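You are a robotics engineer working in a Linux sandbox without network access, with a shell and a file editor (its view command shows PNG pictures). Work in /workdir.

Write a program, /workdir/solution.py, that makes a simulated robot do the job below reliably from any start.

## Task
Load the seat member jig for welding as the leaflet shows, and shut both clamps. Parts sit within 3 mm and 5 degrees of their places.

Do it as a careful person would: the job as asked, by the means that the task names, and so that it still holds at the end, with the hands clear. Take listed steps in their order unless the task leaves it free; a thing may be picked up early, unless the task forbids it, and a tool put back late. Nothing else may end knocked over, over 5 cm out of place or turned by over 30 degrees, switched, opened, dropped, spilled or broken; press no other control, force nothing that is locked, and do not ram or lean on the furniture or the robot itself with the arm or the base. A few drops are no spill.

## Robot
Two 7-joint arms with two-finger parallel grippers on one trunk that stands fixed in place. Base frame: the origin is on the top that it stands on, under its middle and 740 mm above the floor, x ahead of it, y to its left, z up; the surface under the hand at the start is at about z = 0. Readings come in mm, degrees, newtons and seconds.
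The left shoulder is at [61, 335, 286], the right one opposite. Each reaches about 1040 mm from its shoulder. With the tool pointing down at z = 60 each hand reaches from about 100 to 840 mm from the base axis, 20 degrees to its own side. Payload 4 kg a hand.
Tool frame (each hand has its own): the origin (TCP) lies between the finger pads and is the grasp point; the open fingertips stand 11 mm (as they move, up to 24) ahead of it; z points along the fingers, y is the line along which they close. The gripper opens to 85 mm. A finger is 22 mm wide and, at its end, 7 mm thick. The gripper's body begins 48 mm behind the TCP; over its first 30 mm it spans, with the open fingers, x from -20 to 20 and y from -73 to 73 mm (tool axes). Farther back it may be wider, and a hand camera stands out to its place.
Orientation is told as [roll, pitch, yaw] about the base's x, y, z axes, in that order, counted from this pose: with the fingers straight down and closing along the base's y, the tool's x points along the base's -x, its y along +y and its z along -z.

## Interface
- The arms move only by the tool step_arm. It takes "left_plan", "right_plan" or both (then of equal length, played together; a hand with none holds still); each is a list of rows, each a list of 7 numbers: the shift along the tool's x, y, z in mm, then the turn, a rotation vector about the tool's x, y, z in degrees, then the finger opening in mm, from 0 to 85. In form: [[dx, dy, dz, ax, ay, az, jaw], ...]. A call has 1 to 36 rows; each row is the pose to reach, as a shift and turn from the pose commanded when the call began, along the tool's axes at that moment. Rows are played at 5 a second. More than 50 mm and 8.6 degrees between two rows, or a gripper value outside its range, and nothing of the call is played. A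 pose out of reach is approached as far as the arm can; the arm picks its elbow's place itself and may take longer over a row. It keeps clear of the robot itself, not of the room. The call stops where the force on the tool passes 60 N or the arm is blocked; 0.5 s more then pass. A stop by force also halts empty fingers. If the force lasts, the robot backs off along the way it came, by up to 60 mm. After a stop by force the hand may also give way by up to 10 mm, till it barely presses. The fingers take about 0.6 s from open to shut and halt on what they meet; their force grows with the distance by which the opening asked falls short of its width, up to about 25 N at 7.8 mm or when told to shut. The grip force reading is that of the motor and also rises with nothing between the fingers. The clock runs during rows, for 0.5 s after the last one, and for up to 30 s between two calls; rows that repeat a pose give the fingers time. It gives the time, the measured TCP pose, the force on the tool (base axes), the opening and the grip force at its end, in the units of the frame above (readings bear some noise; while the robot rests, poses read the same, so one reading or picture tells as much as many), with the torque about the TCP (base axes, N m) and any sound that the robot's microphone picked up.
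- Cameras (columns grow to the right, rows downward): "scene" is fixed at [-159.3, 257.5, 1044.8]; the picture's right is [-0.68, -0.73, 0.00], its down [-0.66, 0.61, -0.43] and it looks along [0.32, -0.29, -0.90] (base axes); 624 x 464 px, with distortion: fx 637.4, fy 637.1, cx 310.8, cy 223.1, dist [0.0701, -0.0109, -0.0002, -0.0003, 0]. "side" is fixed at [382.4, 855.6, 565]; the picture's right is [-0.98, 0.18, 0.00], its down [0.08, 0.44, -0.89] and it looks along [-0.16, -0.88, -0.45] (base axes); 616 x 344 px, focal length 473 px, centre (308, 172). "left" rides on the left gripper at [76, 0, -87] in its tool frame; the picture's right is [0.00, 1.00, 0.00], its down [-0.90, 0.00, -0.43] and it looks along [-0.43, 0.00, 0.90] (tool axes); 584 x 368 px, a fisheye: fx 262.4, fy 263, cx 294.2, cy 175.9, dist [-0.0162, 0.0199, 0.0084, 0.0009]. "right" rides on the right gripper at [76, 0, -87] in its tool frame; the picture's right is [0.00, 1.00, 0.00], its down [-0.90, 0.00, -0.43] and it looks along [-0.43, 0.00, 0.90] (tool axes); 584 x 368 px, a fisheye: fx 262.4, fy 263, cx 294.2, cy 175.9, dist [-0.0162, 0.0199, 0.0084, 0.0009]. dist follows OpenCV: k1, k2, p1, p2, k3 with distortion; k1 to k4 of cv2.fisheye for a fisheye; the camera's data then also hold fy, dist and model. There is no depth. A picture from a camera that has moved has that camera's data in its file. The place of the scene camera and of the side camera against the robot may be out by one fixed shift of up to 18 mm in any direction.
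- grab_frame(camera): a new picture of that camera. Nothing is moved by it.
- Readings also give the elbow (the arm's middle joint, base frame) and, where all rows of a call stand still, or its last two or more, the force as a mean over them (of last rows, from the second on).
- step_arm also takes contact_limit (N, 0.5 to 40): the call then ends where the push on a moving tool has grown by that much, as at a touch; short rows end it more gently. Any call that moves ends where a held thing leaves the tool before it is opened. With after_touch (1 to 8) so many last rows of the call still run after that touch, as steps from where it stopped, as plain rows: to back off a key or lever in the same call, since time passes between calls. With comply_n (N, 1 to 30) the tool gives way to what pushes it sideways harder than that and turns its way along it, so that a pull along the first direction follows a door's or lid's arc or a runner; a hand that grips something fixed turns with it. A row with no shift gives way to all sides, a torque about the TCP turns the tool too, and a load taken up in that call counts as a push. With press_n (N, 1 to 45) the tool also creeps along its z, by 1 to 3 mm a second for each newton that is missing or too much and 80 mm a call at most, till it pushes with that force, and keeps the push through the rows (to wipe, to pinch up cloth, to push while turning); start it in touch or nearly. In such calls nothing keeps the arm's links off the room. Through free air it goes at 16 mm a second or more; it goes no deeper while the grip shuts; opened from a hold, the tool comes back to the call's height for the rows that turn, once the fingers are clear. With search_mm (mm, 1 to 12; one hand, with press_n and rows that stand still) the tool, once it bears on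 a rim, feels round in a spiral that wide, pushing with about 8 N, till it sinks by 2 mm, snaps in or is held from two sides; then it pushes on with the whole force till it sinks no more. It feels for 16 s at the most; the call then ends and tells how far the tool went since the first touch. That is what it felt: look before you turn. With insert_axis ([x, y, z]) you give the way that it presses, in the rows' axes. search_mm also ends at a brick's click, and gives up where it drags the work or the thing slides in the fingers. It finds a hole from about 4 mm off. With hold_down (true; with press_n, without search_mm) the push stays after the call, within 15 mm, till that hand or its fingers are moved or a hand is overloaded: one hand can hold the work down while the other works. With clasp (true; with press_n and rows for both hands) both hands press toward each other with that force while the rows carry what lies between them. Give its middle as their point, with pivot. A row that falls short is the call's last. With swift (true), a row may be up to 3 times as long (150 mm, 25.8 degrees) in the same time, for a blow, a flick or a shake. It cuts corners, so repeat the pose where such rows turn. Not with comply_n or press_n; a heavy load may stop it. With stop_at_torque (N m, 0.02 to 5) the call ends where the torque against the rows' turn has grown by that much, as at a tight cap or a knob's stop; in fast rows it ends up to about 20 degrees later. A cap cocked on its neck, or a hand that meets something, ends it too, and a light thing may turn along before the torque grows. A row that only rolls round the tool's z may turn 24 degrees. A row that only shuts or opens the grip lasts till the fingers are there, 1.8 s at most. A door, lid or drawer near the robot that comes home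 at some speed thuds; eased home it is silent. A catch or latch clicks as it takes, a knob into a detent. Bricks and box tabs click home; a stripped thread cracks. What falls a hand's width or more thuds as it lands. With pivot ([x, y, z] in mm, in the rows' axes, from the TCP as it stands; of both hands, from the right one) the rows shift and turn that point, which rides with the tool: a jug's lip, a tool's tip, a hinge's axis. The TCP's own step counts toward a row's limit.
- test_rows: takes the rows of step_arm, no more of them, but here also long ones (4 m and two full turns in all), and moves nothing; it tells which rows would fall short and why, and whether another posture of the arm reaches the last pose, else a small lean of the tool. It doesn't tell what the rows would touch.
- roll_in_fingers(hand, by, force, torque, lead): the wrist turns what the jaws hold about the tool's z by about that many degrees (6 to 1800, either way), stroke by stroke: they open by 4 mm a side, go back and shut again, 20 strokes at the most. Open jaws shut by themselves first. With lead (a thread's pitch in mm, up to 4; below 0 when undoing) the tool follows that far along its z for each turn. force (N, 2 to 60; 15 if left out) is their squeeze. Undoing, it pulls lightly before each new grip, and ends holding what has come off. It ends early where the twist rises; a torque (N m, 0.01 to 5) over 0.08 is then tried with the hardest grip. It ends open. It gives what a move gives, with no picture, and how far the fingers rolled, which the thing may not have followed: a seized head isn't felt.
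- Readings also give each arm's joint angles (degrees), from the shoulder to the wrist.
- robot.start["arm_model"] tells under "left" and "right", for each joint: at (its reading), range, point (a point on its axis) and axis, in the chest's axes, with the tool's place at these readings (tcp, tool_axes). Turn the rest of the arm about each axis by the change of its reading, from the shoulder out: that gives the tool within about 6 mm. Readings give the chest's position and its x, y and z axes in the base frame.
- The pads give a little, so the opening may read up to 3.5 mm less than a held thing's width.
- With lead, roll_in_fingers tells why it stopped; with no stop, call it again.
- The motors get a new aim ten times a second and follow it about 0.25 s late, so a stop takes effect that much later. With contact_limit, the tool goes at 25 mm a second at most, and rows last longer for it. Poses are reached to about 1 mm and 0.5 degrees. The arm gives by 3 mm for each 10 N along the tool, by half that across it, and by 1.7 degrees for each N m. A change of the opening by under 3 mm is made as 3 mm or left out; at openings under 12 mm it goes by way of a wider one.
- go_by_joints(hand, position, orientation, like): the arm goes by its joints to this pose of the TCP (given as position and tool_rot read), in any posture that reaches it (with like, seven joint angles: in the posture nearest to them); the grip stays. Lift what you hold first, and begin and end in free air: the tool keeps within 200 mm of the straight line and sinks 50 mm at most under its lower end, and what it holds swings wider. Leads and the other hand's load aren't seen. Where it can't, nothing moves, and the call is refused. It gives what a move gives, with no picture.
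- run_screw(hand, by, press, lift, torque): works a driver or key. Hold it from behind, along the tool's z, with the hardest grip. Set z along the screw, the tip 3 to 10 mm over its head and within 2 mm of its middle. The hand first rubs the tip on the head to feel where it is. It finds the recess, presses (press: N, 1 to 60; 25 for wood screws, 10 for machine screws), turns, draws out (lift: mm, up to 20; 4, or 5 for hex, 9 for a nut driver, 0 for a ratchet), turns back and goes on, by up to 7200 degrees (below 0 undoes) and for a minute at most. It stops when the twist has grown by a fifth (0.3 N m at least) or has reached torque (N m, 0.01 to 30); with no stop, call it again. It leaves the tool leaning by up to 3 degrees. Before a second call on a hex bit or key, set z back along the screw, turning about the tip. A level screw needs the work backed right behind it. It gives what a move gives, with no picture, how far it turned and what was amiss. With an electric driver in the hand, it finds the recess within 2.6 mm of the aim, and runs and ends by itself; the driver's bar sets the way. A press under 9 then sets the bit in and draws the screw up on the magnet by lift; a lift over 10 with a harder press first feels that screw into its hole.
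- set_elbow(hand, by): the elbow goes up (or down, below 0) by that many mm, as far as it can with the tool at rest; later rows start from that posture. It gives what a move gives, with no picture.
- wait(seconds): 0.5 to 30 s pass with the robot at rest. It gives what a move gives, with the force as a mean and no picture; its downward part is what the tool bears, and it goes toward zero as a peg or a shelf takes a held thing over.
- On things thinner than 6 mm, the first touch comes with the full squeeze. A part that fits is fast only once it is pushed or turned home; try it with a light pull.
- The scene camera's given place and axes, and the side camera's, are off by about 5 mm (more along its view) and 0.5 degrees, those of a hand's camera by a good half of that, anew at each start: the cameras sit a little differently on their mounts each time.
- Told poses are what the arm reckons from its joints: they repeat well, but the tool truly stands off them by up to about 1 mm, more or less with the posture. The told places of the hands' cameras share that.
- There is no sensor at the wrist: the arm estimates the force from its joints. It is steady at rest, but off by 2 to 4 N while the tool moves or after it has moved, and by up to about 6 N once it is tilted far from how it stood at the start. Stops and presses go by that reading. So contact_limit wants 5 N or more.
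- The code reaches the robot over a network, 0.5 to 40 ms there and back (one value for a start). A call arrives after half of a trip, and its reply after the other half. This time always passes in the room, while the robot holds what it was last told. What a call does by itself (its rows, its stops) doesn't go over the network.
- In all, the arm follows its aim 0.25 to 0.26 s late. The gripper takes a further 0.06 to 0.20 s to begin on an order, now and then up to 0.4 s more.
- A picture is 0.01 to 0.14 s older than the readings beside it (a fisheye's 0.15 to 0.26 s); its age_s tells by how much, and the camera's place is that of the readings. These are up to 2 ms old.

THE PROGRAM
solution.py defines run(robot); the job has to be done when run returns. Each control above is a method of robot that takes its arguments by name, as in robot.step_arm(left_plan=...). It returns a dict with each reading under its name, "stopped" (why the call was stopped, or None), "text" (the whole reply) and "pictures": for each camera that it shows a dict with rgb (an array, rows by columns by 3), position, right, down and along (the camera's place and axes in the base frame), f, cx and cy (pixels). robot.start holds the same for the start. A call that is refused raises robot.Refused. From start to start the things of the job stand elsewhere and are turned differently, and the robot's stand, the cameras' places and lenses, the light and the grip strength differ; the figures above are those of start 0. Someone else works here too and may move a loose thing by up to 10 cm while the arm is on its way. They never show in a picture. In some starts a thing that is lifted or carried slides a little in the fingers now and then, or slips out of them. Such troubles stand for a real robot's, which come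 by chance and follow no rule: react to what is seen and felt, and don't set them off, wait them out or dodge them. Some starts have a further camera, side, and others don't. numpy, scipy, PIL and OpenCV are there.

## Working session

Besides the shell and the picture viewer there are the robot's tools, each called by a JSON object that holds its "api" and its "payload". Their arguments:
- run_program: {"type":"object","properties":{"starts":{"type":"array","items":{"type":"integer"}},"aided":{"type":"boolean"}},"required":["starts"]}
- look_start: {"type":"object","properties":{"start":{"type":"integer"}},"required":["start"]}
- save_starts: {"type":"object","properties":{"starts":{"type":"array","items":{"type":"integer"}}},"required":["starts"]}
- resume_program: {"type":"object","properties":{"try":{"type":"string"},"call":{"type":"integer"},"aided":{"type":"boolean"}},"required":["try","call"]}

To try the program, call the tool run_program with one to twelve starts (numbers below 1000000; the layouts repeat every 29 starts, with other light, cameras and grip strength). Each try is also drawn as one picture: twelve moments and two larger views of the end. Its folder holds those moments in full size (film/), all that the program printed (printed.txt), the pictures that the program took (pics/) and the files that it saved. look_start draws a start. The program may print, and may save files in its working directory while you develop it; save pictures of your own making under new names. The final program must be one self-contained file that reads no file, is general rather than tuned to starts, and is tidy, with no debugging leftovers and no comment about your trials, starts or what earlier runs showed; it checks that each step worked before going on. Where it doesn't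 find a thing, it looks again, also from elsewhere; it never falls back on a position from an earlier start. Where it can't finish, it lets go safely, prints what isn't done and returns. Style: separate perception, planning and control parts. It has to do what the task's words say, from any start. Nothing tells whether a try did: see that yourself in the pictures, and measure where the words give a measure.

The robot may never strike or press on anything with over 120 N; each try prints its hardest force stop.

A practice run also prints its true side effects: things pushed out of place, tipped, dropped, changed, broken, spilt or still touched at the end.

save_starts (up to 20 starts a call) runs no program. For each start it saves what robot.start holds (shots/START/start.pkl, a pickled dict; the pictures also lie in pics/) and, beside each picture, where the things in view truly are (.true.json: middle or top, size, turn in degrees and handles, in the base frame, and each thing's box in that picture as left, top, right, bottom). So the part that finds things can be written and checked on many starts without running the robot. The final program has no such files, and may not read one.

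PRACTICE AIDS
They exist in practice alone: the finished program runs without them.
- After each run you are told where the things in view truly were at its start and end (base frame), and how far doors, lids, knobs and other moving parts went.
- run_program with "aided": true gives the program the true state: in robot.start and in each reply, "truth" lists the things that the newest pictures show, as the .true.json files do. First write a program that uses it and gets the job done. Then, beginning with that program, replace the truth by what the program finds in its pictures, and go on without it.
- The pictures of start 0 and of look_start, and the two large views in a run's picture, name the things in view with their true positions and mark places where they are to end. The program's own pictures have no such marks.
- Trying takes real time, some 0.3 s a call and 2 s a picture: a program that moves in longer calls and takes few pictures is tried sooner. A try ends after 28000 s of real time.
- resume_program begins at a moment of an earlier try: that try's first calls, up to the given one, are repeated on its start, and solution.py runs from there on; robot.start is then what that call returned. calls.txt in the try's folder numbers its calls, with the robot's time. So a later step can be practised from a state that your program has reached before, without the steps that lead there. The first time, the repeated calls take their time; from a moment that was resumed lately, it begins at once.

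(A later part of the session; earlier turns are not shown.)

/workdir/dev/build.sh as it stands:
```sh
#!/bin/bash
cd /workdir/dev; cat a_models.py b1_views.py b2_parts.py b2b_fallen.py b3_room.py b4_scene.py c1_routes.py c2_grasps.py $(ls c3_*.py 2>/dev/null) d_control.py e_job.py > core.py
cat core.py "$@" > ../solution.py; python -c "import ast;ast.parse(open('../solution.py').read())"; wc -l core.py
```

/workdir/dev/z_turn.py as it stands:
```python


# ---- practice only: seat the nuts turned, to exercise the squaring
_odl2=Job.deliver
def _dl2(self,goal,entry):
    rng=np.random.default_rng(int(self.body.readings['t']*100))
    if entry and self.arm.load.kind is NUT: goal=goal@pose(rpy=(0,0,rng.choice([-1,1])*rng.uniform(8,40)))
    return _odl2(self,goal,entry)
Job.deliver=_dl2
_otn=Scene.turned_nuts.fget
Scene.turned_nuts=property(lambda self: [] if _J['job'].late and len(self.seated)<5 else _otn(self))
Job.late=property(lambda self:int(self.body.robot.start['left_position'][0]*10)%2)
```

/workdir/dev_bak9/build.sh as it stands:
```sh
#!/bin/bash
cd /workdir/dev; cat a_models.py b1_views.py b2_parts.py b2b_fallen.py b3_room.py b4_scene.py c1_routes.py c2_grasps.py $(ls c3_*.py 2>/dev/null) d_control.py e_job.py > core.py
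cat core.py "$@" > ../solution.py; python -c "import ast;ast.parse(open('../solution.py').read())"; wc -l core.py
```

```bash
cd /workdir; dev/build.sh z_debug.py z_turn.py; cp -r dev dev_bak10; cat dev/z_debug.py | head -130; cat dev/show.sh
```

```text
2527 core.py


# ---------------- development logging (not part of the final program)
import pickle, sys, time, traceback
np.set_printoptions(precision=1, suppress=True, linewidth=200)
_TXT=[];_print=print
def print(*a,file=None):
    _TXT.append(' '.join(map(str,a)).replace('load/<genexpr>/move/','').replace('<genexpr>/','').replace('; the commanded pose is now the measured one','').replace("['contact_limit']",'CL'))
    if not _TXT[-1].startswith(' '): _print(_TXT[-1][:130])
    open('debug.txt','a').write(_TXT[-1]+'\n')
_LOG=[];_run=run;_J={}
def _stack():
    f=sys._getframe(2);n=[]
    while f:
        if f.f_code.co_name not in('call','_play','follow','wrapped','run','<module>','<listcomp>','view','_view','look','<lambda>') and 'self' in f.f_locals and type(f.f_locals['self']).__name__ in('Job','Arm'): n.append(f.f_code.co_name)
        f=f.f_back
    return '/'.join(n[::-1])
def _view(self,camera):
    r=self.robot.grab_frame(camera=camera);picture=r['pictures'][camera];tr=r.get('truth');tr=tr['things'] if isinstance(tr,dict) else tr
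    v=View(camera,picture,self.mounts,self.arms[camera].tool,self.arms[camera].width) if camera in HANDS else View(camera,picture,self.mounts);v.n=len(_LOG)
    pic=dict(picture);pic['rgb']=cv2.imencode('.png',picture['rgb'])[1]
    sc=_J['job'].scene if 'job' in _J else None
    room=None
    if sc and not np.array_equal(sc.room.heights,_J.get('room')) and sc.loose: _J['room']=sc.room.heights.copy();room=_J['room'].astype(np.int16)
    _LOG.append(dict(cam=camera,room=room,load=self.arms[camera].load and self.arms[camera].load.held if camera in HANDS else None,tag=_stack(),pic=pic,tool=v.tool,width=self.arms[camera].width if camera in HANDS else None,truth=tr,mounts={k:m.copy() for k,m in self.mounts.items()},jig=sc and sc.jig,t=self.readings['t'],seated=sc and {s.name:f.frame for s,f in sc.seated.items()},clamps=sc and dict(sc.clamps),loose=sc and [(p.kind.name,p.frame) for p in sc.loose]))
    return v
Body.view=_view
_ocall=Body.call;_GAP=[0,0]
def _call(self,control,**a):
    _GAP[1]=max(_GAP[1],time.process_time()-_GAP[0]);_GAP[0]=time.process_time()
    s=_ocall(self,control,**a);r=self.readings
    h='left' if 'left_plan' in a else 'right' if 'right_plan' in a else a.get('hand')
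    st=_stack();extra=[l for l in str(r.get('text','')).split('\n') if 'sound' in l.lower() or 'click' in l or 'thud' in l]
    if s or extra or (h and ('rub' in st or len(a)>1) and control=='step_arm' and not st.endswith('take/line_to')):
        print(f"  t={r['t']:.0f} {st} {h} {[k for k in a if not k.endswith('plan')]}",*([np.array(r[h+'_position']),np.array(r[h+'_tool_rot']),'F',np.array(r[h+'_ft_force']),'w',r[h+'_gripper_width']] if h else []),(s or '')[:110],*[e[:150] for e in extra])
    return s
Body.call=_call
_ofif=fit_in_fingers;_SUP=[0]
def fit_in_fingers(*a):
    r=_ofif(*a);_SUP[0]=round(r[1],2);return r
_ofit=fit_held
def fit_held(view,kind,held,*a,**k):
    r=_ofit(view,kind,held,*a,**k);_LOG[view.n].update(kind=kind.name,held0=held.copy(),held1=r.copy())
    print(f'  #{view.n} held {kind.name} change',twist_of(r@inverse(held)),'support',_SUP[0],_err(view,kind,view.tool@r));return r
_ocon=confirm_part
def confirm_part(view,part,known):
    r=_ocon(view,part,known);f=fit_shape([view],part.kind.shape,part.frame,(8,5,3,2),hiders=known)
    print(f'  #{view.n} confirm {part.kind.name}',twist_of(inverse(part.frame)@f),round(edge_support([view],part.kind.shape,f,known),2));_LOG[view.n].update(kind=part.kind.name,seen=f)
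    return r
_ogr=fit_gripped
def fit_gripped(view,kind,frame,known,*a):
    r=_ogr(view,kind,frame,known,*a);_LOG[view.n].update(kind=kind.name,seen=frame if r is None else r,expected=frame)
    print(f'  #{view.n} gripped {kind.name}',*(['NONE',_err(view,kind,frame)] if r is None else [twist_of(inverse(frame)@r),_err(view,kind,r)]),'support',_SUP[0]);return r
_ose=fit_seated
def fit_seated(views,kind,goal,known):
    r=_ose(views,kind,goal,known);_LOG[views[-1].n].update(seen=goal,kind=kind.name)
    print(f'  #{views[-1].n} seated {kind.name}',np.round(r[0],2),twist_of(inverse(goal)@r[1]),_err(views[-1],kind,goal));return r
_olv=lever_angle
def lever_angle(views,mount,known):
    r=_olv(views,mount,known);print(f'  #{views[-1].n} lever',np.round(r,2),[(t['name'][:3],t['now']) for t in _LOG[-1]['truth'] or [] if 'now' in t]);return r
def _err(view,kind,frame):
    m=transform(frame,kind.shape.middle);T=[t for t in _LOG[view.n]['truth'] or [] if kind.name in t['name']]
    if not T: return ''
    t=min(T,key=lambda t:np.linalg.norm(m-t['centre']));return f"true-est {np.array(t['centre'])-m} tilt {t.get('tilt')}"
def _desc(sc,p): return (p.kind.name[:5],round(np.degrees(np.arccos(np.clip(p.frame[2,2],-1,1)))),transform(inverse(sc.jig),p.middle).round().tolist(),round(float(p.score),2))
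def _tru(sc,views,kind): return {(tuple(transform(inverse(sc.jig),t['centre']).round().tolist()),t.get('tilt')) for v in views for t in _LOG[v.n]['truth'] or [] if kind.name in t['name']}
_ofl=Scene.find_laid_out
def _fl(self,views):
    _ofl(self,views);print(f'  #{views[-1].n} loose:',[_desc(self,p) for p in self.loose])
    for kind in (CHANNEL,NUT,ANGLE,BRIDGE):
        if self.lacking(kind)>0: print('LACKING',kind.name,_tru(self,views,kind))
Scene.find_laid_out=_fl
_osi=Job.sightings
def _si(self,kind):
    for views,finds in _osi(self,kind):
        print(f'  #{[v.n for v in views]} finds',[_desc(self.scene,p) for p in finds],'true',_tru(self.scene,views,kind));yield views,finds
Job.sightings=_si
_ocf=Scene.confirm_find
def _cf(self,find,earlier,closer):
    n=len(self.loose);_ocf(self,find,earlier,closer);print(f'  #{[v.n for v in closer]} confirm_find',_desc(self,self.loose[-1]) if len(self.loose)>n else 'REJECTED')
Scene.confirm_find=_cf
_oap=Job.approach
def _ap(self,part,goals,entry,skews):
    t=time.process_time();r=_oap(self,part,goals,entry,skews)
    print('  approach',part.kind.name,'entry',round(entry),'goal tilt',round(np.degrees(np.arccos(np.clip(goals[0][2,2],-1,1)))) if goals else None,len(goals),*((self.arm.hand,'axis',r.load.grip.axis,'skew',r.skew,'gap',r.gap,tool_rpy(r.pick).round(),tool_rpy(r.place).round()) if r else ('NONE',)),f'{time.process_time()-t:.0f}s');return r
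Job.approach=_ap
_owr=Arm.would_reach
def _wr(self,path):
    rb=self.body.robot
    class Spy:
        Refused=rb.Refused
        def test_rows(s,**a):
            try: r=rb.test_rows(**a)
            except rb.Refused as e: _J['why']=str(e);raise
            _J['why']=r['text'];_J['rows']=len(next(iter(a.values())));return r
    self.body.robot=Spy();r=_owr(self,path);self.body.robot=rb
    if not r: print('  unreachable',_stack()[-24:],self.hand,path[-1].round(),_J.get('rows'),_J['why'].split('(')[-1][:100],self._read('joint angles').round())
    return r
Arm.would_reach=_wr
_opl=Arm._play
def _pl(self,tools,**o):
    r=_opl(self,tools,**o)
    if r==FELL_SHORT: print('  SHORT',_stack(),self.hand,tools[-1][:3,3],tool_rpy(tools[-1]),np.round(separation(tools[-1],self.tool),1),self._read('joint angles'),[l for l in self.body.readings['text'].split('\n') if not l.startswith(('left_','right_','t:','chest'))])
    return r
Arm._play=_pl
_oinit=Job.__init__
def _init(self,robot): _oinit(self,robot);_J['job']=self
Job.__init__=_init
_olg=Job.let_go
def _lg(self): print(' '+traceback.format_exc());_olg(self)
Job.let_go=_lg
_oun=Arm.untangle
def _un(self,az):
    j=self._read('joint angles');_oun(self,az);print('  untangled',self.hand,j,'->',self._read('joint angles'))
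Arm.untangle=_un
_osh=Job.shove
def _sh(self,part):
    d=_desc(self.scene,part);t=time.process_time();r=_osh(self,part);print('  shove',d,r,f'{time.process_time()-t:.0f}s');return r
Job.shove=_sh
def run(robot):
    t=time.process_time()
    try: _run(robot)
    except Exception: print(' '+traceback.format_exc());print(traceback.format_exc().strip().split('\n')[-1])
    finally: pickle.dump(_LOG,open('log.pkl','wb'));print('cpu',round(time.process_time()-t),'longest',round(_GAP[1]));open('debug.txt','w').write('\n'.join(_TXT)+'\n')
_oto=Job.lean_in
def _to(self,tool):
    r=_oto(self,tool);print('  lean_in',r,self.arm.hand,self.arm.stance,self.arm._read('joint angles'));return r
Job.lean_in=_to
#!/bin/bash
# show.sh RUN [width]: condensed debug log
grep -v "seated\|^  t=.*CL.*w [0-9.]* *$" /workdir/runs/$1/debug.txt | awk '/unreachable/{c++; if(c>1) next} !/unreachable/{c=0} /NONE [0-9]*s$/{d++; if(d>1) next} !/NONE [0-9]*s$/{d=0} {print}' | sed 's/do\/\|load\/\|_pl \|_dl\/\|_ap\/\|_sh\/\|line_to\///g; s/bracket //; s/  */ /g' | cut -c1-${2:-170}
```

{"api": "run_program", "payload": {"starts": [120,121,124,125], "aided": true}}

```text
start 120: the program ran to its end; ended at 681 s after 425 calls; force stops 0; side effects: none; picture: runs/029_start120/film.png
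truly, at the start (base frame, mm): pressed channel middle [86.0, -150.0, 8.0], turned 11.0 degrees; dark angle bracket middle [102.0, 56.0, 21.0], turned -62.0 degrees; gold bridge bracket middle [262.0, -394.0, 13.0], turned 121.0 degrees; large weld nut middle [140.0, 134.0, 5.0], turned 93.0 degrees; large weld nut middle [161.0, 202.0, 5.0], turned 134.0 degrees; yellow hold-down clamp middle [285.0, -309.0, 75.0], turned to 95.0 degrees (shut 0.0, open 95.0); leaflet middle [479.0, -141.0, 133.0], turned -92.0 degrees; red hold-down clamp middle [285.0, 110.0, 74.0], turned to 95.0 degrees (shut 0.0, open 95.0)
truly, at the end (base frame, mm): pressed channel middle [285.0, -100.0, 44.0], turned -90.0 degrees; dark angle bracket middle [285.0, -2.0, 60.0], turned -90.0 degrees; gold bridge bracket middle [285.0, -172.0, 51.0], turned -90.0 degrees; large weld nut middle [285.0, -102.0, 43.0], turned 90.0 degrees; large weld nut middle [285.0, -64.0, 43.0], turned 90.0 degrees; yellow hold-down clamp middle [285.0, -260.0, 102.0], turned to 0.2 degrees (shut 0.0, open 95.0); leaflet middle [479.0, -141.0, 133.0], turned -92.0 degrees; red hold-down clamp middle [285.0, 61.0, 103.0], turned to 0.0 degrees (shut 0.0, open 95.0); white pin middle [91.0, 616.0, 35.0], turned -90.0 degrees; blue pin middle [91.0, 664.0, 35.0], turned -90.0 degrees; burnt pin middle [91.0, 568.0, 35.0], turned -90.0 degrees; thin green pin middle [91.0, 712.0, 35.0], turned -90.0 degrees; leaflet middle [464.0, 540.0, 133.0], turned -90.0 degrees; copper crown middle [85.0, 440.0, 11.0], turned -90.0 degrees; red scrap tray middle [205.0, 390.0, 14.0], turned -90.0 degrees
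truly, parts that move: yellow hold-down clamp turns from 0 (shut) to 95 (open) degrees: 95 at the start, 0.2 to 95 on the way, 0.2 at the end; red hold-down clamp turns from 0 (shut) to 95 (open) degrees: 95 at the start, -0 to 95 on the way, 0 at the end
there is no way for the weld nut
there is no way for the weld nut
The jig is loaded and both clamps are shut.
cpu 67 longest 12

start 121: the program ran to its end; ended at 457 s after 308 calls; force stops 0; side effects: none; picture: runs/029_start121/film.png
truly, at the start (base frame, mm): pressed channel middle [601.0, 324.0, 8.0], turned 40.0 degrees; dark angle bracket middle [285.0, 91.0, 21.0], turned -85.0 degrees; gold bridge bracket middle [713.0, 518.0, 13.0], turned -90.0 degrees; large weld nut middle [424.0, 201.0, 5.0], turned 157.0 degrees; large weld nut middle [361.0, 191.0, 5.0], turned -75.0 degrees; leaflet middle [337.0, 615.0, 133.0], turned 44.0 degrees; yellow hold-down clamp middle [583.0, 561.0, 75.0], turned to 95.0 degrees (shut 0.0, open 95.0); red hold-down clamp middle [287.0, 265.0, 74.0], turned to 95.0 degrees (shut 0.0, open 95.0); copper crown middle [194.0, -110.0, 11.0], turned 45.0 degrees; red scrap tray middle [145.0, 11.0, 14.0], turned 45.0 degrees
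truly, at the end (base frame, mm): pressed channel middle [435.0, 413.0, 44.0], turned 45.0 degrees; dark angle bracket middle [366.0, 344.0, 60.0], turned 45.0 degrees; gold bridge bracket middle [486.0, 464.0, 51.0], turned -135.0 degrees; large weld nut middle [436.0, 415.0, 43.0], turned 135.0 degrees; large weld nut middle [410.0, 388.0, 43.0], turned -44.0 degrees; yellow hold-down clamp middle [548.0, 526.0, 102.0], turned to 0.2 degrees (shut 0.0, open 95.0); leaflet middle [337.0, 615.0, 133.0], turned 44.0 degrees; red hold-down clamp middle [321.0, 300.0, 103.0], turned to 0.2 degrees (shut 0.0, open 95.0)
truly, parts that move: yellow hold-down clamp turns from 0 (shut) to 95 (open) degrees: 95 at the start, 0.2 to 95 on the way, 0.2 at the end; red hold-down clamp turns from 0 (shut) to 95 (open) degrees: 95 at the start, 0.2 to 95 on the way, 0.2 at the end
the fingers didn't get hold of the weld nut
The jig is loaded and both clamps are shut.
cpu 48 longest 13

start 124: the program ran to its end; ended at 754 s after 449 calls; force stops 0; side effects: none; picture: runs/029_start124/film.png
truly, at the start (base frame, mm): pressed channel middle [116.0, -57.0, 8.0], turned -102.0 degrees; dark angle bracket middle [211.0, 332.0, 21.0], turned 25.0 degrees; gold bridge bracket middle [189.0, -281.0, 13.0], turned 43.0 degrees; large weld nut middle [336.0, 235.0, 5.0], turned 93.0 degrees; large weld nut middle [86.0, 226.0, 5.0], turned -111.0 degrees; leaflet middle [487.0, -81.0, 133.0], turned -92.0 degrees; red hold-down clamp middle [285.0, 210.0, 74.0], turned to 95.0 degrees (shut 0.0, open 95.0); leaflet middle [464.0, 640.0, 133.0], turned -90.0 degrees; yellow hold-down clamp middle [285.0, -209.0, 75.0], turned to 95.0 degrees (shut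 0.0, open 95.0); red scrap tray middle [205.0, 490.0, 14.0], turned -90.0 degrees
truly, at the end (base frame, mm): pressed channel middle [285.0, 0.0, 44.0], turned -90.0 degrees; dark angle bracket middle [286.0, 98.0, 60.0], turned -90.0 degrees; gold bridge bracket middle [285.0, -73.0, 51.0], turned 90.0 degrees; large weld nut middle [285.0, -3.0, 43.0], turned 90.0 degrees; large weld nut middle [285.0, 36.0, 43.0], turned 180.0 degrees; yellow hold-down clamp middle [285.0, -160.0, 102.0], turned to -0.0 degrees (shut 0.0, open 95.0); leaflet middle [487.0, -81.0, 133.0], turned -92.0 degrees; red hold-down clamp middle [285.0, 161.0, 103.0], turned to 0.2 degrees (shut 0.0, open 95.0)
truly, parts that move: red hold-down clamp turns from 0 (shut) to 95 (open) degrees: 95 at the start, 0.2 to 95 on the way, 0.2 at the end; yellow hold-down clamp turns from 0 (shut) to 95 (open) degrees: 95 at the start, -0 to 95 on the way, -0 at the end
lifting the channel was stopped
lifting the channel was stopped
the fingers didn't get hold of the weld nut
The jig is loaded and both clamps are shut.
cpu 95 longest 13

start 125: the program ran to its end; ended at 454 s after 301 calls; force stops 0; side effects: none; picture: runs/029_start125/film.png
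truly, at the start (base frame, mm): pressed channel middle [604.0, 348.0, 8.0], turned -146.0 degrees; dark angle bracket middle [322.0, 150.0, 21.0], turned 104.0 degrees; gold bridge bracket middle [673.0, 569.0, 13.0], turned 167.0 degrees; large weld nut middle [467.0, 199.0, 5.0], turned 178.0 degrees; large weld nut middle [290.0, 28.0, 5.0], turned -27.0 degrees; leaflet middle [314.0, 560.0, 133.0], turned 41.0 degrees; yellow hold-down clamp middle [583.0, 561.0, 75.0], turned to 95.0 degrees (shut 0.0, open 95.0); red hold-down clamp middle [287.0, 265.0, 74.0], turned to 95.0 degrees (shut 0.0, open 95.0); copper crown middle [194.0, -110.0, 11.0], turned 45.0 degrees; red scrap tray middle [145.0, 11.0, 14.0], turned 45.0 degrees; burnt pin middle [100.0, -196.0, 35.0], turned 45.0 degrees
truly, at the end (base frame, mm): pressed channel middle [435.0, 414.0, 44.0], turned 45.0 degrees; dark angle bracket middle [366.0, 344.0, 60.0], turned 45.0 degrees; gold bridge bracket middle [486.0, 465.0, 51.0], turned -135.0 degrees; large weld nut middle [410.0, 388.0, 43.0], turned -135.0 degrees; large weld nut middle [437.0, 415.0, 43.0], turned 46.0 degrees; yellow hold-down clamp middle [548.0, 527.0, 102.0], turned to 0.3 degrees (shut 0.0, open 95.0); leaflet middle [314.0, 560.0, 133.0], turned 41.0 degrees; red hold-down clamp middle [321.0, 300.0, 103.0], turned to 0.0 degrees (shut 0.0, open 95.0)
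truly, parts that move: yellow hold-down clamp turns from 0 (shut) to 95 (open) degrees: 95 at the start, 0.3 to 95 on the way, 0.3 at the end; red hold-down clamp turns from 0 (shut) to 95 (open) degrees: 95 at the start, -0 to 95 on the way, 0 at the end
The jig is loaded and both clamps are shut.
cpu 37 longest 6
```

```bash
cd /workdir; ls runs | tail -8; for s in 120 121; do echo == $s; dev/show.sh 029_start$s 200 | head -120; done
```

```text
027_start108
027_start111
027_start112
028_start112
029_start120
029_start121
029_start124
029_start125
== 120
 untangled right [153.8 -23.2 132.5 71.3 17. 92.5 -12.2] -> [ 9.9 18.4 5.8 70.7 -1.6 90.6 1.5]
 #14 loose: [('chann', 0, [50.0, -199.0, 8.0], 0.73), ('bridg', 0, [294.0, -23.0, 12.0], 0.78), ('angle', 0, [-157.0, -184.0, 21.0], 0.76), ('weld ', 0, [-303.0, -124.0, 4.0], 0.73), ('weld ', 0, [-23
 approach channel entry 45 goal tilt 0 1 left axis 1 skew 0 gap 80.0 [ -0. -0. -169.] [ 0. 0. 90.] 2s
 #15 confirm channel [ 0.2 -0.5 0. -0. 0. 0. ] 0.84
 #16 gripped channel [ 0.2 -0.1 0.2 0. -0. 0. ] true-est [-0.1 0.1 -0.2] tilt 0 support 0.84
 #17 held channel change [ 0. 0.3 -0.1 0. -0. 0.2] support 0.82 true-est [ 0.4 -0.2 -0.4] tilt 0
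 #18 held channel change [ 0.1 0. -0.3 0. -0.3 -0.1] support 0.82 true-est [ 0.4 0.3 -0.6] tilt 0
 untangled left [-103.1 -24.3 -130.3 69. -18.3 94.6 18.7] -> [50.2 18.9 0.7 70.1 -0.4 91.1 0.2]
 approach weld nut entry 19 goal tilt 0 4 right axis 1 skew 0 gap 41.0 [ 0. -0. 44.] [-0. 0. 0.] 1s
 #20 confirm weld nut [ 0.5 -0.4 -0. 0. -0. 1.1] 0.86
 #21 gripped weld nut [ 0.4 0.1 0. 0. -0. 0. ] true-est [ 0.1 -0.3 0.4] tilt 0 support 0.77
 #22 held weld nut change [-0.2 0. -0.1 0. 0.5 -0. ] support 0.85 true-est [-0.6 0.3 0.3] tilt 0
 #23 held weld nut change [-0.1 -0. -0.4 0. 0.2 -0. ] support 0.81 true-est [-1.4 0.2 -0.5] tilt 1
 approach weld nut entry 19 goal tilt 0 1 right axis 0 skew 0 gap 31.0 [ -0. -0. -39.] [-0. 0. 0.] 1s
 approach weld nut entry 19 goal tilt 0 4 right axis 1 skew 0 gap 41.0 [ 0. -0. 3.] [-0. 0. 0.] 0s
 #29 confirm weld nut [ 0.8 -0.1 -0. 0. -0. 0.4] 0.85
 #30 gripped weld nut [ 0.8 0. 0.1 -0. 0. 0. ] true-est [-0.7 0.3 0.4] tilt 0 support 0.81
there is no way for the weld nut
 #31 held weld nut change [ 0.2 0. -0.4 0. -0.6 -0. ] support 0.78 true-est [-0.5 -0. -0.3] tilt 1
 #32 held weld nut change [ 0.3 0.1 0.4 -0. -0.8 0. ] support 0.71 true-est [-1.3 -0. 0.3] tilt 1
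 #[33, 34] finds [('weld ', 0, [-280.0, -121.0, 4.0], 0.72)] true {((-36.0, 0.0, 43.0), 0), ((-280.0, -121.0, 5.0), 0)}
 #[35, 36, 37] confirm_find ('weld ', 0, [-280.0, -121.0, 6.0], 0.74)
 approach weld nut entry 19 goal tilt 0 4 right axis 0 skew 0 gap 41.0 [ 0. -0. -1.] [-0. 0. 0.] 1s
 #38 confirm weld nut [ 0.5 -0.1 -0. -0. -0. 0.5] 0.81
 #39 gripped weld nut [ 0.1 -0.2 0. 0. 0. -0. ] true-est [ 0.1 0.4 -0.8] tilt 0 support 0.78
there is no way for the weld nut
 #40 held weld nut change [ 0. 0. 0.1 0. -0.3 -0. ] support 0.77 true-est [-0.6 0.6 -0.4] tilt 0
 #41 held weld nut change [ 0.1 0. 0.4 -0. -0.4 0. ] support 0.72 true-est [ 0.3 0.6 -0.6] tilt 0
 #[42, 43] finds [('weld ', 0, [-280.0, -121.0, 4.0], 0.71)] true {((-36.0, 0.0, 43.0), 0), ((-280.0, -121.0, 5.0), 0)}
 #[44, 45, 46] confirm_find ('weld ', 0, [-280.0, -121.0, 5.0], 0.74)
 approach weld nut entry 19 goal tilt 0 4 right axis 1 skew 0 gap 41.0 [-0. -0. 0.] [-0. 0. 0.] 1s
 #47 confirm weld nut [-0.3 -0.5 -0. -0. 0. 0.8] 0.82
 #48 gripped weld nut [-0.2 -0.1 0. 0. 0. -0. ] true-est [-0.3 -0.4 -0.5] tilt 0 support 0.86
 #49 held weld nut change [ 0.1 0.1 -0.3 0. -0.5 -0. ] support 0.86 true-est [ 0.3 -0.1 -0.5] tilt 0
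 #50 held weld nut change [ 0.1 -0.1 0.2 0. -0.1 -0. ] support 0.78 true-est [ 0.1 0.4 -1.1] tilt 0
 untangled left [ 88.4 -31.7 106.8 71.4 30.5 97.2 -24.6] -> [-45.9 18.7 6.7 70.4 -2.3 91. 2.4]
 approach weld nut entry 19 goal tilt 0 1 left axis 0 skew 0 gap 31.0 [ 0. -0. 21.] [-0. 0. 0.] 1s
 approach angle entry 24 goal tilt 0 1 left axis 0 skew 0 gap 24.7 [ 0. 0. -152.] [ 0. -0. -180.] 0s
 #56 confirm angle [ 0.5 0.4 0. -0. -0. 0.1] 0.82
 #57 gripped angle [-0.2 0. 0.1 0. 0. 0.1] true-est [-0.1 0.5 0.1] tilt 0 support 0.78
 #58 held angle change [-0. 0. -1.3 -0.1 0.3 0. ] support 0.86 true-est [-0.4 0.6 -0.6] tilt 0
 #59 held angle change [-0. -0.1 0.2 -0.1 -0.1 -0.1] support 0.85 true-est [ 0.2 -0.3 -0.5] tilt 0
 untangled right [ 88.3 -31.6 107. 71.6 30.3 97.4 -24.6] -> [-45.5 18.6 7.2 70.6 -2.4 90.8 2.3]
 approach bridge entry 20 goal tilt 0 2 right axis 1 skew 0 gap 73.0 [ 0. -24. 121.] [ -0. -24. -90.] 3s
 #61 confirm bridge [ 1.2 -0.5 0. 0. -0. -0.1] 0.75
 #62 gripped bridge [ 0.4 0.1 0.2 0. -0. -0.1] true-est [ 1.1 -0.9 0.4] tilt 0 support 0.78
 #63 held bridge change [-0.6 0.3 -0.5 0.2 0.6 0. ] support 0.92 true-est [-0.2 1.5 -0.9] tilt 0
 #64 held bridge change [-0.1 0.2 0.3 -0. 0.3 -0. ] support 0.81 true-est [-0.1 1. -0.5] tilt 0
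 SHORT shut/swing/pull right [284.6 95. 145.5] [ -0. -3.8 -90. ] [5.5 0.7] [57. 35. -9.8 89.3 8.8 60.4 20. ] ["right joints allow a turn about the tool's z of: [250.0, -200.0]"]
 t=636 shut/swing/pull/right CL [284.8 87.5 149.6] [ -0.1 -0.3 -89.9] F [0.8 4.9 6.8] w 15.9 heard: click
 SHORT shut/swing/pull right [284.6 79.7 148.6] [ -0. -1.3 -90. ] [7.8 1. ] [ 54.3 32.5 -11.1 93.8 7.4 54.7 22. ] ["right joints allow a turn about the tool's z of: [260.0, -200.0]", 'heard: click']
 #68 lever -1.17 [('red', 0.0), ('yel', 95.0)]
 t=672 shut/swing/pull/right CL [ 285.1 -287.5 148.8] [ 0.2 -4. 90. ] F [-0.7 0.2 6.1] w 15.9 heard: click
 #69 lever -0.61 [('yel', 0.2), ('red', 0.0)]
The jig is loaded and both clamps are shut.
cpu 67 longest 12
== 121
 #11 loose: [('chann', 0, [54.0, -181.0, 8.0], 0.63), ('bridg', 0, [271.0, -123.0, 12.0], 0.78), ('angle', 0, [-334.0, -122.0, 21.0], 0.71), ('weld ', 0, [-158.0, -143.0, 4.0], 0.68), ('weld ', 0, [-2
 approach channel entry 45 goal tilt 0 1 left axis 1 skew 0 gap 80.0 [ 0. -0. -140.] [ 0. -0. -135.] 1s
 #12 confirm channel [ 0.1 -0.2 0. -0. 0. -0. ] 0.82
 #13 gripped channel [ 0.5 -0.5 -0. 0. 0. -0.1] true-est [-0.3 0.6 0.2] tilt 0 support 0.76
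 #14 held channel change [-0. -0. -0.3 0. 0.2 -0.1] support 0.76 true-est [-0.4 -0.2 -0.7] tilt 0
 #15 held channel change [ 0.2 0.4 -0.2 0. -0.6 -0. ] support 0.77 true-est [-0.4 -0.1 -0.4] tilt 0
 approach weld nut entry 19 goal tilt 0 4 left axis 1 skew 0 gap 41.0 [ 0. -0. -113.] [ -0. -0. -45.] 0s
 #17 confirm weld nut [ 0.1 0.2 -0. 0. -0. -0.6] 0.88
 #18 gripped weld nut NONE true-est [-17.4 56.6 0.5] tilt 0 support 0.01
the fingers didn't get hold of the weld nut
 #[19, 20] finds [('weld ', 0, [-131.0, -91.0, 4.0], 0.77), ('weld ', 90, [-205.0, -107.0, 9.0], 0.51)] true {((-209.0, -105.0, 5.0), 0), ((-130.0, -91.0, 5.0), 0)}
 #[21, 22, 23] confirm_find ('weld ', 0, [-131.0, -91.0, 5.0], 0.81)
 approach weld nut entry 19 goal tilt 0 4 left axis 0 skew 0 gap 41.0 [ -0. -6. 104.] [ 0. -6. 135.] 1s
 #24 confirm weld nut [-0.2 0.1 0. 0. 0. 1.1] 0.89
 #25 gripped weld nut [ 0. 0.3 0. 0. -0. 0. ] true-est [-0.4 0.1 0.5] tilt 0 support 0.74
 #26 held weld nut change [ 0.1 -0. -0.1 0. -0.3 0. ] support 0.74 true-est [-0.2 -0.6 -0.3] tilt 0
 #27 held weld nut change [ 0. -0.1 -0.2 -0. -0.1 0. ] support 0.85 true-est [-0. 0.2 -0.3] tilt 0
 approach weld nut entry 19 goal tilt 0 4 left axis 0 skew 0 gap 41.0 [ 0. -0. 156.] [ 0. 0. 135.] 0s
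 #29 confirm weld nut [-0.1 -0.2 -0. -0. 0. 0. ] 0.84
 #30 gripped weld nut [-0. -0.1 0. 0. -0. 0. ] true-est [0.6 0.1 0.3] tilt 0 support 0.85
 #31 held weld nut change [-0.3 0. -0.4 -0. 0.6 0. ] support 0.71 true-est [ 0.6 0.2 -0. ] tilt 0
 #32 held weld nut change [-0.1 -0. 0.4 -0. 0.4 0. ] support 0.76 true-est [ 0.7 -0.1 -0.2] tilt 1
 approach angle entry 24 goal tilt 0 1 left axis 0 skew 0 gap 24.7 [-0. -0. 5.] [ 0. 0. 135.] 3s
 #34 confirm angle [-0.2 0.5 0. 0. -0. -0.3] 0.66
 #35 gripped angle [-0. -0.3 0. 0. -0. -0. ] true-est [-0.5 -0. 0.2] tilt 0 support 0.77
 #36 held angle change [ 0.1 0. 0.1 -0.2 0.4 -0.1] support 0.8 true-est [ 0.5 -0.4 0.7] tilt 0
 #37 held angle change [ 0. -0. 0.8 0. -0.8 0.2] support 0.79 true-est [0.2 0. 1.6] tilt 0
 approach bridge entry 20 goal tilt 0 2 left axis 0 skew 0 gap 70.0 [ 0. 0. -180.] [ 0. 0. 135.] 0s
 #39 confirm bridge [ 0.1 0.8 -0. -0. 0. 0.2] 0.82
 #40 gripped bridge [-0.4 0.1 0. 0. 0. -0.1] true-est [0.1 0.8 0.8] tilt 0 support 0.86
 #41 held bridge change [-0.1 -0.5 0. -0.1 -0.4 0. ] support 0.9 true-est [ 0.6 -0.4 0.1] tilt 0
 t=288 _dl2/deliver/lower/left CL [486.8 464. 78.6] [ -0.1 0.8 134.7] F [0.6 0.6 0.7] w 48.0 stopped in row 8 (left hand): the force on the tool changed by as much as was asked; the commanded pose now
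 #42 held bridge change [-0. 0.2 0. 0.1 0.1 -0.2] support 0.85 true-est [ 0.2 -0. 0.3] tilt 1
 t=294 _dl2/deliver/lower/rub/left [] [486.3 463.6 77.3] [ 0. 0.3 134.9] F [ 0.7 1.2 -0.3] w 48.0 
 #43 held bridge change [ 0.1 0. -0.1 0.1 -0.2 0.1] support 0.9 true-est [-0.3 -0.4 0.3] tilt 0
 approach weld nut entry 19 goal tilt 0 1 left axis 0 skew 0 gap 31.0 [ 0. 6. 117.] [ 0. 6. 135.] 1s
 approach weld nut entry 19 goal tilt 0 1 left axis 0 skew 0 gap 31.0 [ 0. -0. 96.] [ 0. 0. 135.] 1s
 SHORT shut/swing/pull right [291.2 269.4 142.2] [ 0. 5.3 -135.1] [9.1 1.2] [ 58.9 52.1 -26. 59.1 25.4 67.7 -38.6] ["right joints allow a turn about the tool's z of: [170.0, -230.0]"]
 SHORT shut/swing/pull right [297.2 275.4 145.5] [ 0. 3.8 -135.1] [5.7 1.1] [ 58.9 54. -26.2 54.7 24.4 71.4 -37. ] ["right joints allow a turn about the tool's z of: [160.0, -230.0]"]
 t=411 shut/swing/pull/right CL [303.4 281.8 150.9] [ 0.1 0.4 -135. ] F [1.7 0.3 9.3] w 16.1 heard: click
 SHORT shut/swing/pull right [307.9 286.1 148.6] [ 0. 1.3 -135.1] [6.7 0.9] [ 59.8 58.4 -26.4 44.6 22.9 80.4 -33.3] ["right joints allow a turn about the tool's z of: [160.0, -220.0]", 'heard: click']
 SHORT shut/swing/pull/line_to right [303.1 281.7 205.9] [ 0.1 0.4 -135. ] [13.2 1.5] [ 61.3 57.9 -26. 37.1 21.7 89.1 -31.6] ["right joints allow a turn about the tool's z of: [150.0, -210.0]"]
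 #52 lever -0.19 [('red', 0.2), ('yel', 95.0)]
 t=447 shut/swing/pull/left CL [576.4 551.9 145.2] [ 0.1 -2.4 -134.9] F [0.9 2.1 0.6] w 0.0 stopped in row 4 (left hand): the held thing left the tool heard: click
 #53 lever -1.15 [('yel', 0.2), ('red', 0.2)]
The jig is loaded and both clamps are shut.
cpu 48 longest 13
```

```bash
cd /workdir; dev/show.sh 029_start124 260 | head -70
```

```text
 #14 loose: [('chann', 0, [57.0, -169.0, 8.0], 0.68), ('bridg', 0, [282.0, -97.0, 12.0], 0.73), ('angle', 0, [-332.0, -75.0, 21.0], 0.65), ('weld ', 0, [-226.0, -199.0, 4.0], 0.7), ('weld ', 0, [-235.0, 51.0, 5.0], 0.7)]
 approach channel entry 45 goal tilt 0 1 left axis 1 skew 0 gap 80.0 [ 0. -12. 78.] [ 0. -12. 90.] 2s
 #15 confirm channel [-0.6 0. 0. -0. 0. -0. ] 0.83
 #16 gripped channel [-0. 0.1 0.3 0. 0. -0.1] true-est [ 0.3 0.3 -0.5] tilt 0 support 0.76
 t=132 take/left [] [115.3 -58.8 84.1] [ -0.4 -11.8 78.2] F [-0.2 0.5 -2.9] w 0.0 stopped in row 8 (left hand): the held thing left the tool
lifting the channel was stopped
 #[17, 18] finds [('chann', 0, [57.0, -168.0, 8.0], 0.78)] true {((58.0, -168.0, 8.0), 0)}
 #[19, 20, 21] confirm_find ('chann', 0, [57.0, -167.0, 8.0], 0.73)
 approach channel entry 45 goal tilt 0 1 left axis 1 skew 0 gap 80.0 [ 0. 0. 78.] [ 0. 0. 90.] 1s
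 #22 confirm channel [-0.3 -0. 0. -0. -0. -0.1] 0.82
 #23 gripped channel [-0.1 -0.3 0.2 0. -0. -0.2] true-est [-0. 0.1 -0.3] tilt 0 support 0.77
 t=209 take/left [] [112.8 -76.5 73.3] [ 0. -0.2 77.4] F [ 0.3 0.8 -1.5] w 5.3 stopped in row 6 (left hand): the held thing left the tool
lifting the channel was stopped
 #[24, 25] finds [('chann', 0, [57.0, -168.0, 8.0], 0.82)] true {((57.0, -168.0, 8.0), 0)}
 #[26, 27, 28] confirm_find ('chann', 0, [57.0, -167.0, 8.0], 0.76)
 approach channel entry 45 goal tilt 0 1 left axis 1 skew 0 gap 80.0 [ 0. -24. 78.] [ 0. -24. 90.] 1s
 #29 confirm channel [ 0.2 -0. 0. -0. -0. -0.1] 0.78
 #30 gripped channel [ 0.3 -0.3 0.2 -0. -0. 0. ] true-est [ 0.1 0. -0.3] tilt 0 support 0.65
 #31 held channel change [ 0. -0. -0. -0. 0.1 -0. ] support 0.76 true-est [ 0. 0.4 -0.5] tilt 0
 #32 held channel change [-0. 0. -0.3 0. 0. 0.1] support 0.87 true-est [ 0.3 0.9 -0.6] tilt 0
 approach weld nut entry 19 goal tilt 0 4 right axis 1 skew 0 gap 41.0 [ -0. -12. 66.] [ -0. -12. -0.] 1s
 #34 confirm weld nut [-0.2 -0.9 -0. 0. -0. 2.6] 0.85
 #35 gripped weld nut [-0.2 -0. 0. -0. -0. 0. ] true-est [-0.8 0.6 0.5] tilt 0 support 0.78
 #36 held weld nut change [ 0.3 0.1 -0.1 -0. -1. 0. ] support 0.81 true-est [-0.2 0. -0.1] tilt 0
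 #37 held weld nut change [ 0.1 -0. 0.1 0. -0.2 -0. ] support 0.86 true-est [-0.7 0.7 -0.1] tilt 1
 approach weld nut entry 19 goal tilt 0 1 right axis 0 skew 0 gap 41.0 [ 0. 0. 27.] [-0. 0. -0.] 1s
 approach weld nut entry 19 goal tilt 0 4 right axis 1 skew 0 gap 31.0 [ 0. -0. -0.] [-0. 0. -0.] 1s
 #43 confirm weld nut [-0.4 -0.2 -0. -0. -0. 3.3] 0.82
 #44 gripped weld nut [0. 0. 0. 0. 0. 0.] true-est [-78.4 24.9 0.5] tilt 0 support 0.86
the fingers didn't get hold of the weld nut
 #[45, 46] finds [('weld ', 0, [-258.0, -28.0, 5.0], 0.76)] true {((-260.0, -28.0, 5.0), 0), ((-37.0, -0.0, 43.0), 0)}
 #[47, 48, 49] confirm_find ('weld ', 0, [-259.0, -28.0, 5.0], 0.81)
 approach weld nut entry 19 goal tilt 0 4 right axis 1 skew 0 gap 41.0 [ -0. -12. -0.] [ -0. -12. -0.] 1s
 #50 confirm weld nut [-0.1 -0.2 -0. -0. 0. 0.1] 0.82
 #51 gripped weld nut [ 0.2 -0.1 -0. -0. 0. -0. ] true-est [ 0.2 1.1 -0.1] tilt 0 support 0.8
 #52 held weld nut change [ 0.1 0.1 -0.5 -0. -0.8 0. ] support 0.74 true-est [ 0.6 1.1 -0.9] tilt 0
 #53 held weld nut change [ 0.4 0. 1. 0. -0.5 -0. ] support 0.83 true-est [ 0.1 0.4 -0.3] tilt 0
 approach weld nut entry 19 goal tilt 0 1 right axis 0 skew 0 gap 31.0 [-0. -0. 18.] [-0. 0. -0.] 1s
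 approach angle entry 24 goal tilt 0 1 right axis 0 skew 0 gap 24.7 [ -0. 0. 114.] [-0. 0. -0.] 1s
 #59 confirm angle [-0.7 -0.7 -0. 0. -0. 0.6] 0.85
 #60 gripped angle [-0.3 0.3 -0. -0. -0. -0.2] true-est [-0.1 1.3 0.3] tilt 0 support 0.87
 #61 held angle change [-0.1 -0.2 -0.1 0.3 -0.5 -0. ] support 0.8 true-est [-0.3 0.9 -0.5] tilt 0
 #62 held angle change [ 0. 0.1 -2.8 -0.3 0.4 -0.1] support 0.76 true-est [ 0.6 0.9 -2.9] tilt 1
 approach bridge entry 20 goal tilt 0 2 left axis 0 skew 0 gap 70.0 [ -0. 0. -47.] [-0. 0. -0.] 1s
 #64 confirm bridge [ 2.3 -0.7 0. -0. -0. -0.1] 0.86
 #65 gripped bridge [ 0.4 0.2 0.2 -0. -0. 0.1] true-est [-0.7 1. 0.4] tilt 0 support 0.81
 #66 held bridge change [-0.4 -0.1 -0.4 0. 0.2 -0.1] support 0.86 true-est [-0.3 0.3 -0.2] tilt 0
 t=647 _dl2/deliver/lower/left CL [285.7 -73.5 78.2] [ 0. -0.5 -0.4] F [-2.2 0.6 -3.2] w 47.9 stopped in row 9 (left hand): the force on the tool changed by as much as was asked; the commanded pose now li
 #67 held bridge change [-0.3 0. -0.2 0. 1.6 -0.1] support 0.78 true-est [-0.9 0. -0.7] tilt 2
 t=654 _dl2/deliver/lower/rub/left [] [285.1 -73.3 76.7] [ 0.1 -0.4 -0.4] F [ 0.5 2. -2.1] w 47.9 
 #68 held bridge change [-0.3 0.3 -0.3 0. -0.3 0.2] support 0.82 true-est [-1.6 -0.7 -0.1] tilt 2
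 SHORT shut/swing/pull right [285.5 202. 142.2] [ -0. -2.6 -90.2] [5.4 0.6] [ 57.1 47.9 -21.9 66.7 18.1 71.5 11. ] ["right joints allow a turn about the tool's z of: [230.0, -190.0]"]
 t=705 shut/swing/pull/right CL [285.4 189.4 148.9] [ 0. -0.9 -90.1] F [ 0.7 -3.9 9.6] w 15.8 heard: click
 SHORT shut/swing/pull/line_to right [285.5 188. 202.8] [ -0. -1.1 -90.2] [5.4 0.4] [ 55.1 42.6 -23.4 67.3 16.4 73.9 12.3] ["right joints allow a turn about the tool's z of: [230.0, -190.0]"]
 #72 lever 1.22 [('red', 0.2), ('yel', 95.0)]
 t=745 shut/swing/pull/left CL [ 284.8 -191.7 149.1] [-0.1 -0.5 89.8] F [-0.3 -7.5 0.2] w 15.8 heard: click
 #73 lever 0.44 [('yel', -0.0), ('red', 0.2)]
The jig is loaded and both clamps are shut.
cpu 95 longest 13
```

```bash
cd /workdir; cat dev/d_control.py
```

```text
# =============================================================================
# Control: moving the arms and working the grippers
# =============================================================================

FELL_SHORT = "the arm fell short"


class Setback(Exception):
    """A step didn't work out; the job may try it again."""


class Impasse(Exception):
    """The job can't be finished."""


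class Body:
    """The robot: its latest readings, its cameras and its two arms."""

    def __init__(self, robot):
        self.robot, self.readings = robot, robot.start
        self.mounts = {}
        self.arms = {hand: Arm(self, hand) for hand in HANDS}

    def call(self, control, **arguments):
        """Use a control that moves or waits; returns why it was stopped, if it was."""
        try:
            self.readings = getattr(self.robot, control)(**arguments)
        except self.robot.Refused as refusal:
            raise Setback(f"{control} was refused: {refusal}") from refusal
        return self.readings["stopped"]

    def heard(self, sound):
        return any(sound in said for said in self.readings["text"].split("heard:")[1:])

    def view(self, camera):
        picture = self.robot.grab_frame(camera=camera)["pictures"][camera]
        if camera in HANDS:
            return View(camera, picture, self.mounts, self.arms[camera].tool, self.arms[camera].width)
        return View(camera, picture, self.mounts)


class Arm:
    """One arm with its gripper. aim is the pose that it was last told to take, and load what it holds."""

    MAX_ROWS = 36

    def __init__(self, body, hand):
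        self.body, self.hand = body, hand
        self.reach = Reach(body.readings, hand)
        self.aim = self.tool
        self.opening = float(np.clip(self.width, 0, JAW_OPEN))
        self.load = None

    def _read(self, name):
        return np.array(self.body.readings[f"{self.hand}_{name}"], float)

    @property
    def tool(self):
        return tool_pose(self._read("position"), self._read("tool_rot"))

    @property
    def stance(self):
        return self.reach.stance(self.aim, self._read("joint angles")[6])

    @property
    def wound(self):
        return float(self.reach.posture(self.aim[None])[2][0])

    @property
    def width(self):
        return float(self._read("gripper_width"))

    @property
    def force(self):
        return self._read("ft_force")

    @property
    def is_tangled(self):
        """Whether the upper arm has swung round or back, or the wrist has folded the other way."""
        _, lean, roll, _, _, flex, _ = self._read("joint angles")
        return lean < -10 or abs(roll) > 110 or flex < 0

    @property
    def is_holding(self):
        return self.load is not None and self.spans(self.load.grip.width, self.load.width)

    def spans(self, least, most):
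        """Whether the shut fingers stand as they should on a thing of such a width."""
        return max(least - 4, 1.0) < self.width < most + 3

    def _rows(self, tools):
        """Rows that lead through these poses, with turns that run on past half a circle."""
        rows, last = [], np.zeros(3)
        for tool in tools:
            row = twist_of(inverse(self.aim) @ tool)
            other_way = row[3:] - 360 * unit(row[3:])
            last = min((row[3:], other_way), key=lambda turn: np.linalg.norm(turn - last))
            rows.append([round(float(value), 3) for value in (*row[:3], *last, self.opening)])
        return {f"{self.hand}_plan": rows}

    def _play(self, tools, **options):
        stopped = self.body.call("step_arm", **self._rows(tools), **options)
        distance, angle = separation(tools[-1], self.tool)
        if stopped or distance > 5 or angle > 2.5:
            self.aim = self.tool
            return stopped or FELL_SHORT
        lag = twist_of(inverse(tools[-1]) @ self.tool)
        self.aim = tools[-1] @ twist(lag * (0.0 if options else 0.25))
        return None

    def would_reach(self, path):
        """Ask the robot whether it can follow this path."""
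        path = next(fine for fine in (subdivide(path, 40 * k, 12 * k)[1:] for k in (1, 1.5, 2, 3, 4, 8))
                    if len(fine) <= self.MAX_ROWS or len(path) > self.MAX_ROWS)
        if not len(path):
            return True
        path = path[np.unique(np.linspace(0, len(path) - 1, self.MAX_ROWS).round().astype(int))]
        try:
            return "every row is in reach" in self.body.robot.test_rows(**self._rows(tools_along(path)))["text"]
        except self.body.robot.Refused:
            return False

    def follow(self, path, pace=40.0, **options):
        """Go along a path at up to pace mm a row, easing in and out; returns why it stopped, if it did."""
        fine = subdivide(path, pace / 8, min(7.0, 1.5 + pace / 6) / 8)
        marks = [0]
        while marks[-1] < len(fine) - 1:
            left = len(fine) - 1 - marks[-1]
            marks.append(marks[-1] + min(8, 2 + marks[-1], 2 + left // 3, left))
        tools = list(tools_along(fine[marks[1:] or marks]))
        while tools:
            count = next((k for k, tool in enumerate(tools) if separation(self.aim, tool)[1] > 160), len(tools))
            count = min(count, self.MAX_ROWS)
            stopped = self._play(tools[:count], **options)
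            if stopped:
                return stopped
            tools = tools[count:]
        return None

    def line_to(self, tool, pace=40.0, **options):
        start = self.stance
        return self.follow(np.array([start, stance_of(tool, start[5])]), pace, **options)

    def travel(self, route):
        """Follow a route through free air; tells whether the arm reached its end."""
        for leg in zip(route, route[1:]):
            stopped = self.follow(np.array(leg), 40.0 if self.load is None else 25.0)
            if stopped == FELL_SHORT:
                return False
            if stopped:
                raise Setback(f"the {self.hand} hand was stopped on its way: {stopped}")
        return True

    def lean_out(self):
        """Draw back from between the arms to the hand's own side."""
        path = way_in(self.reach, self.aim)[::-1]
        if not self.follow(path[:2], 10):
            self.follow(path[1:], 25)

    def rub(self, about):
        """Press lightly on what the load has met, and shift and turn it a little in this frame."""
        pressing = shifted(self.aim, -1.5 * UP)
        steps = ((0, 0), (1.8, 0), (-1.8, 0), (-1.4, 1.1), (1.4, 1.1), (1.4, -1.1), (-1.4, -1.1), (0, 0))
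        self._play([about @ pose((0, across, 0), (0, 0, turn)) @ inverse(about) @ pressing
                    for first, second in zip(steps, steps[1:]) for across, turn in np.linspace(first, second, 3)])

    def set_jaws(self, opening):
        self.opening = float(np.clip(opening, 0, JAW_OPEN))
        self._play([self.aim] * 2)

    def settle(self):
        self.body.call("wait", seconds=0.5)

    def untangle(self, azimuth):
        """From high above the table, go by the joints to the usual posture at a lookout."""
        tool = self.reach.lookout(azimuth)
        self.body.call("go_by_joints", hand=self.hand, position=tool[:3, 3].tolist(),
                       orientation=tool_rpy(tool).tolist(), like=self.reach.usual_joints(azimuth))
        self.aim = self.tool

    def raise_elbow(self):
        """Bring the elbow back up where it has drifted to one side."""
        highest = self.reach.posture(self.tool[None])[0][0]
        elbow = self._read("elbow")
        if np.linalg.norm(highest - elbow) > 70:
            self.body.call("set_elbow", hand=self.hand, by=float(highest[2] - elbow[2] + 5))
            self.aim = self.tool
```

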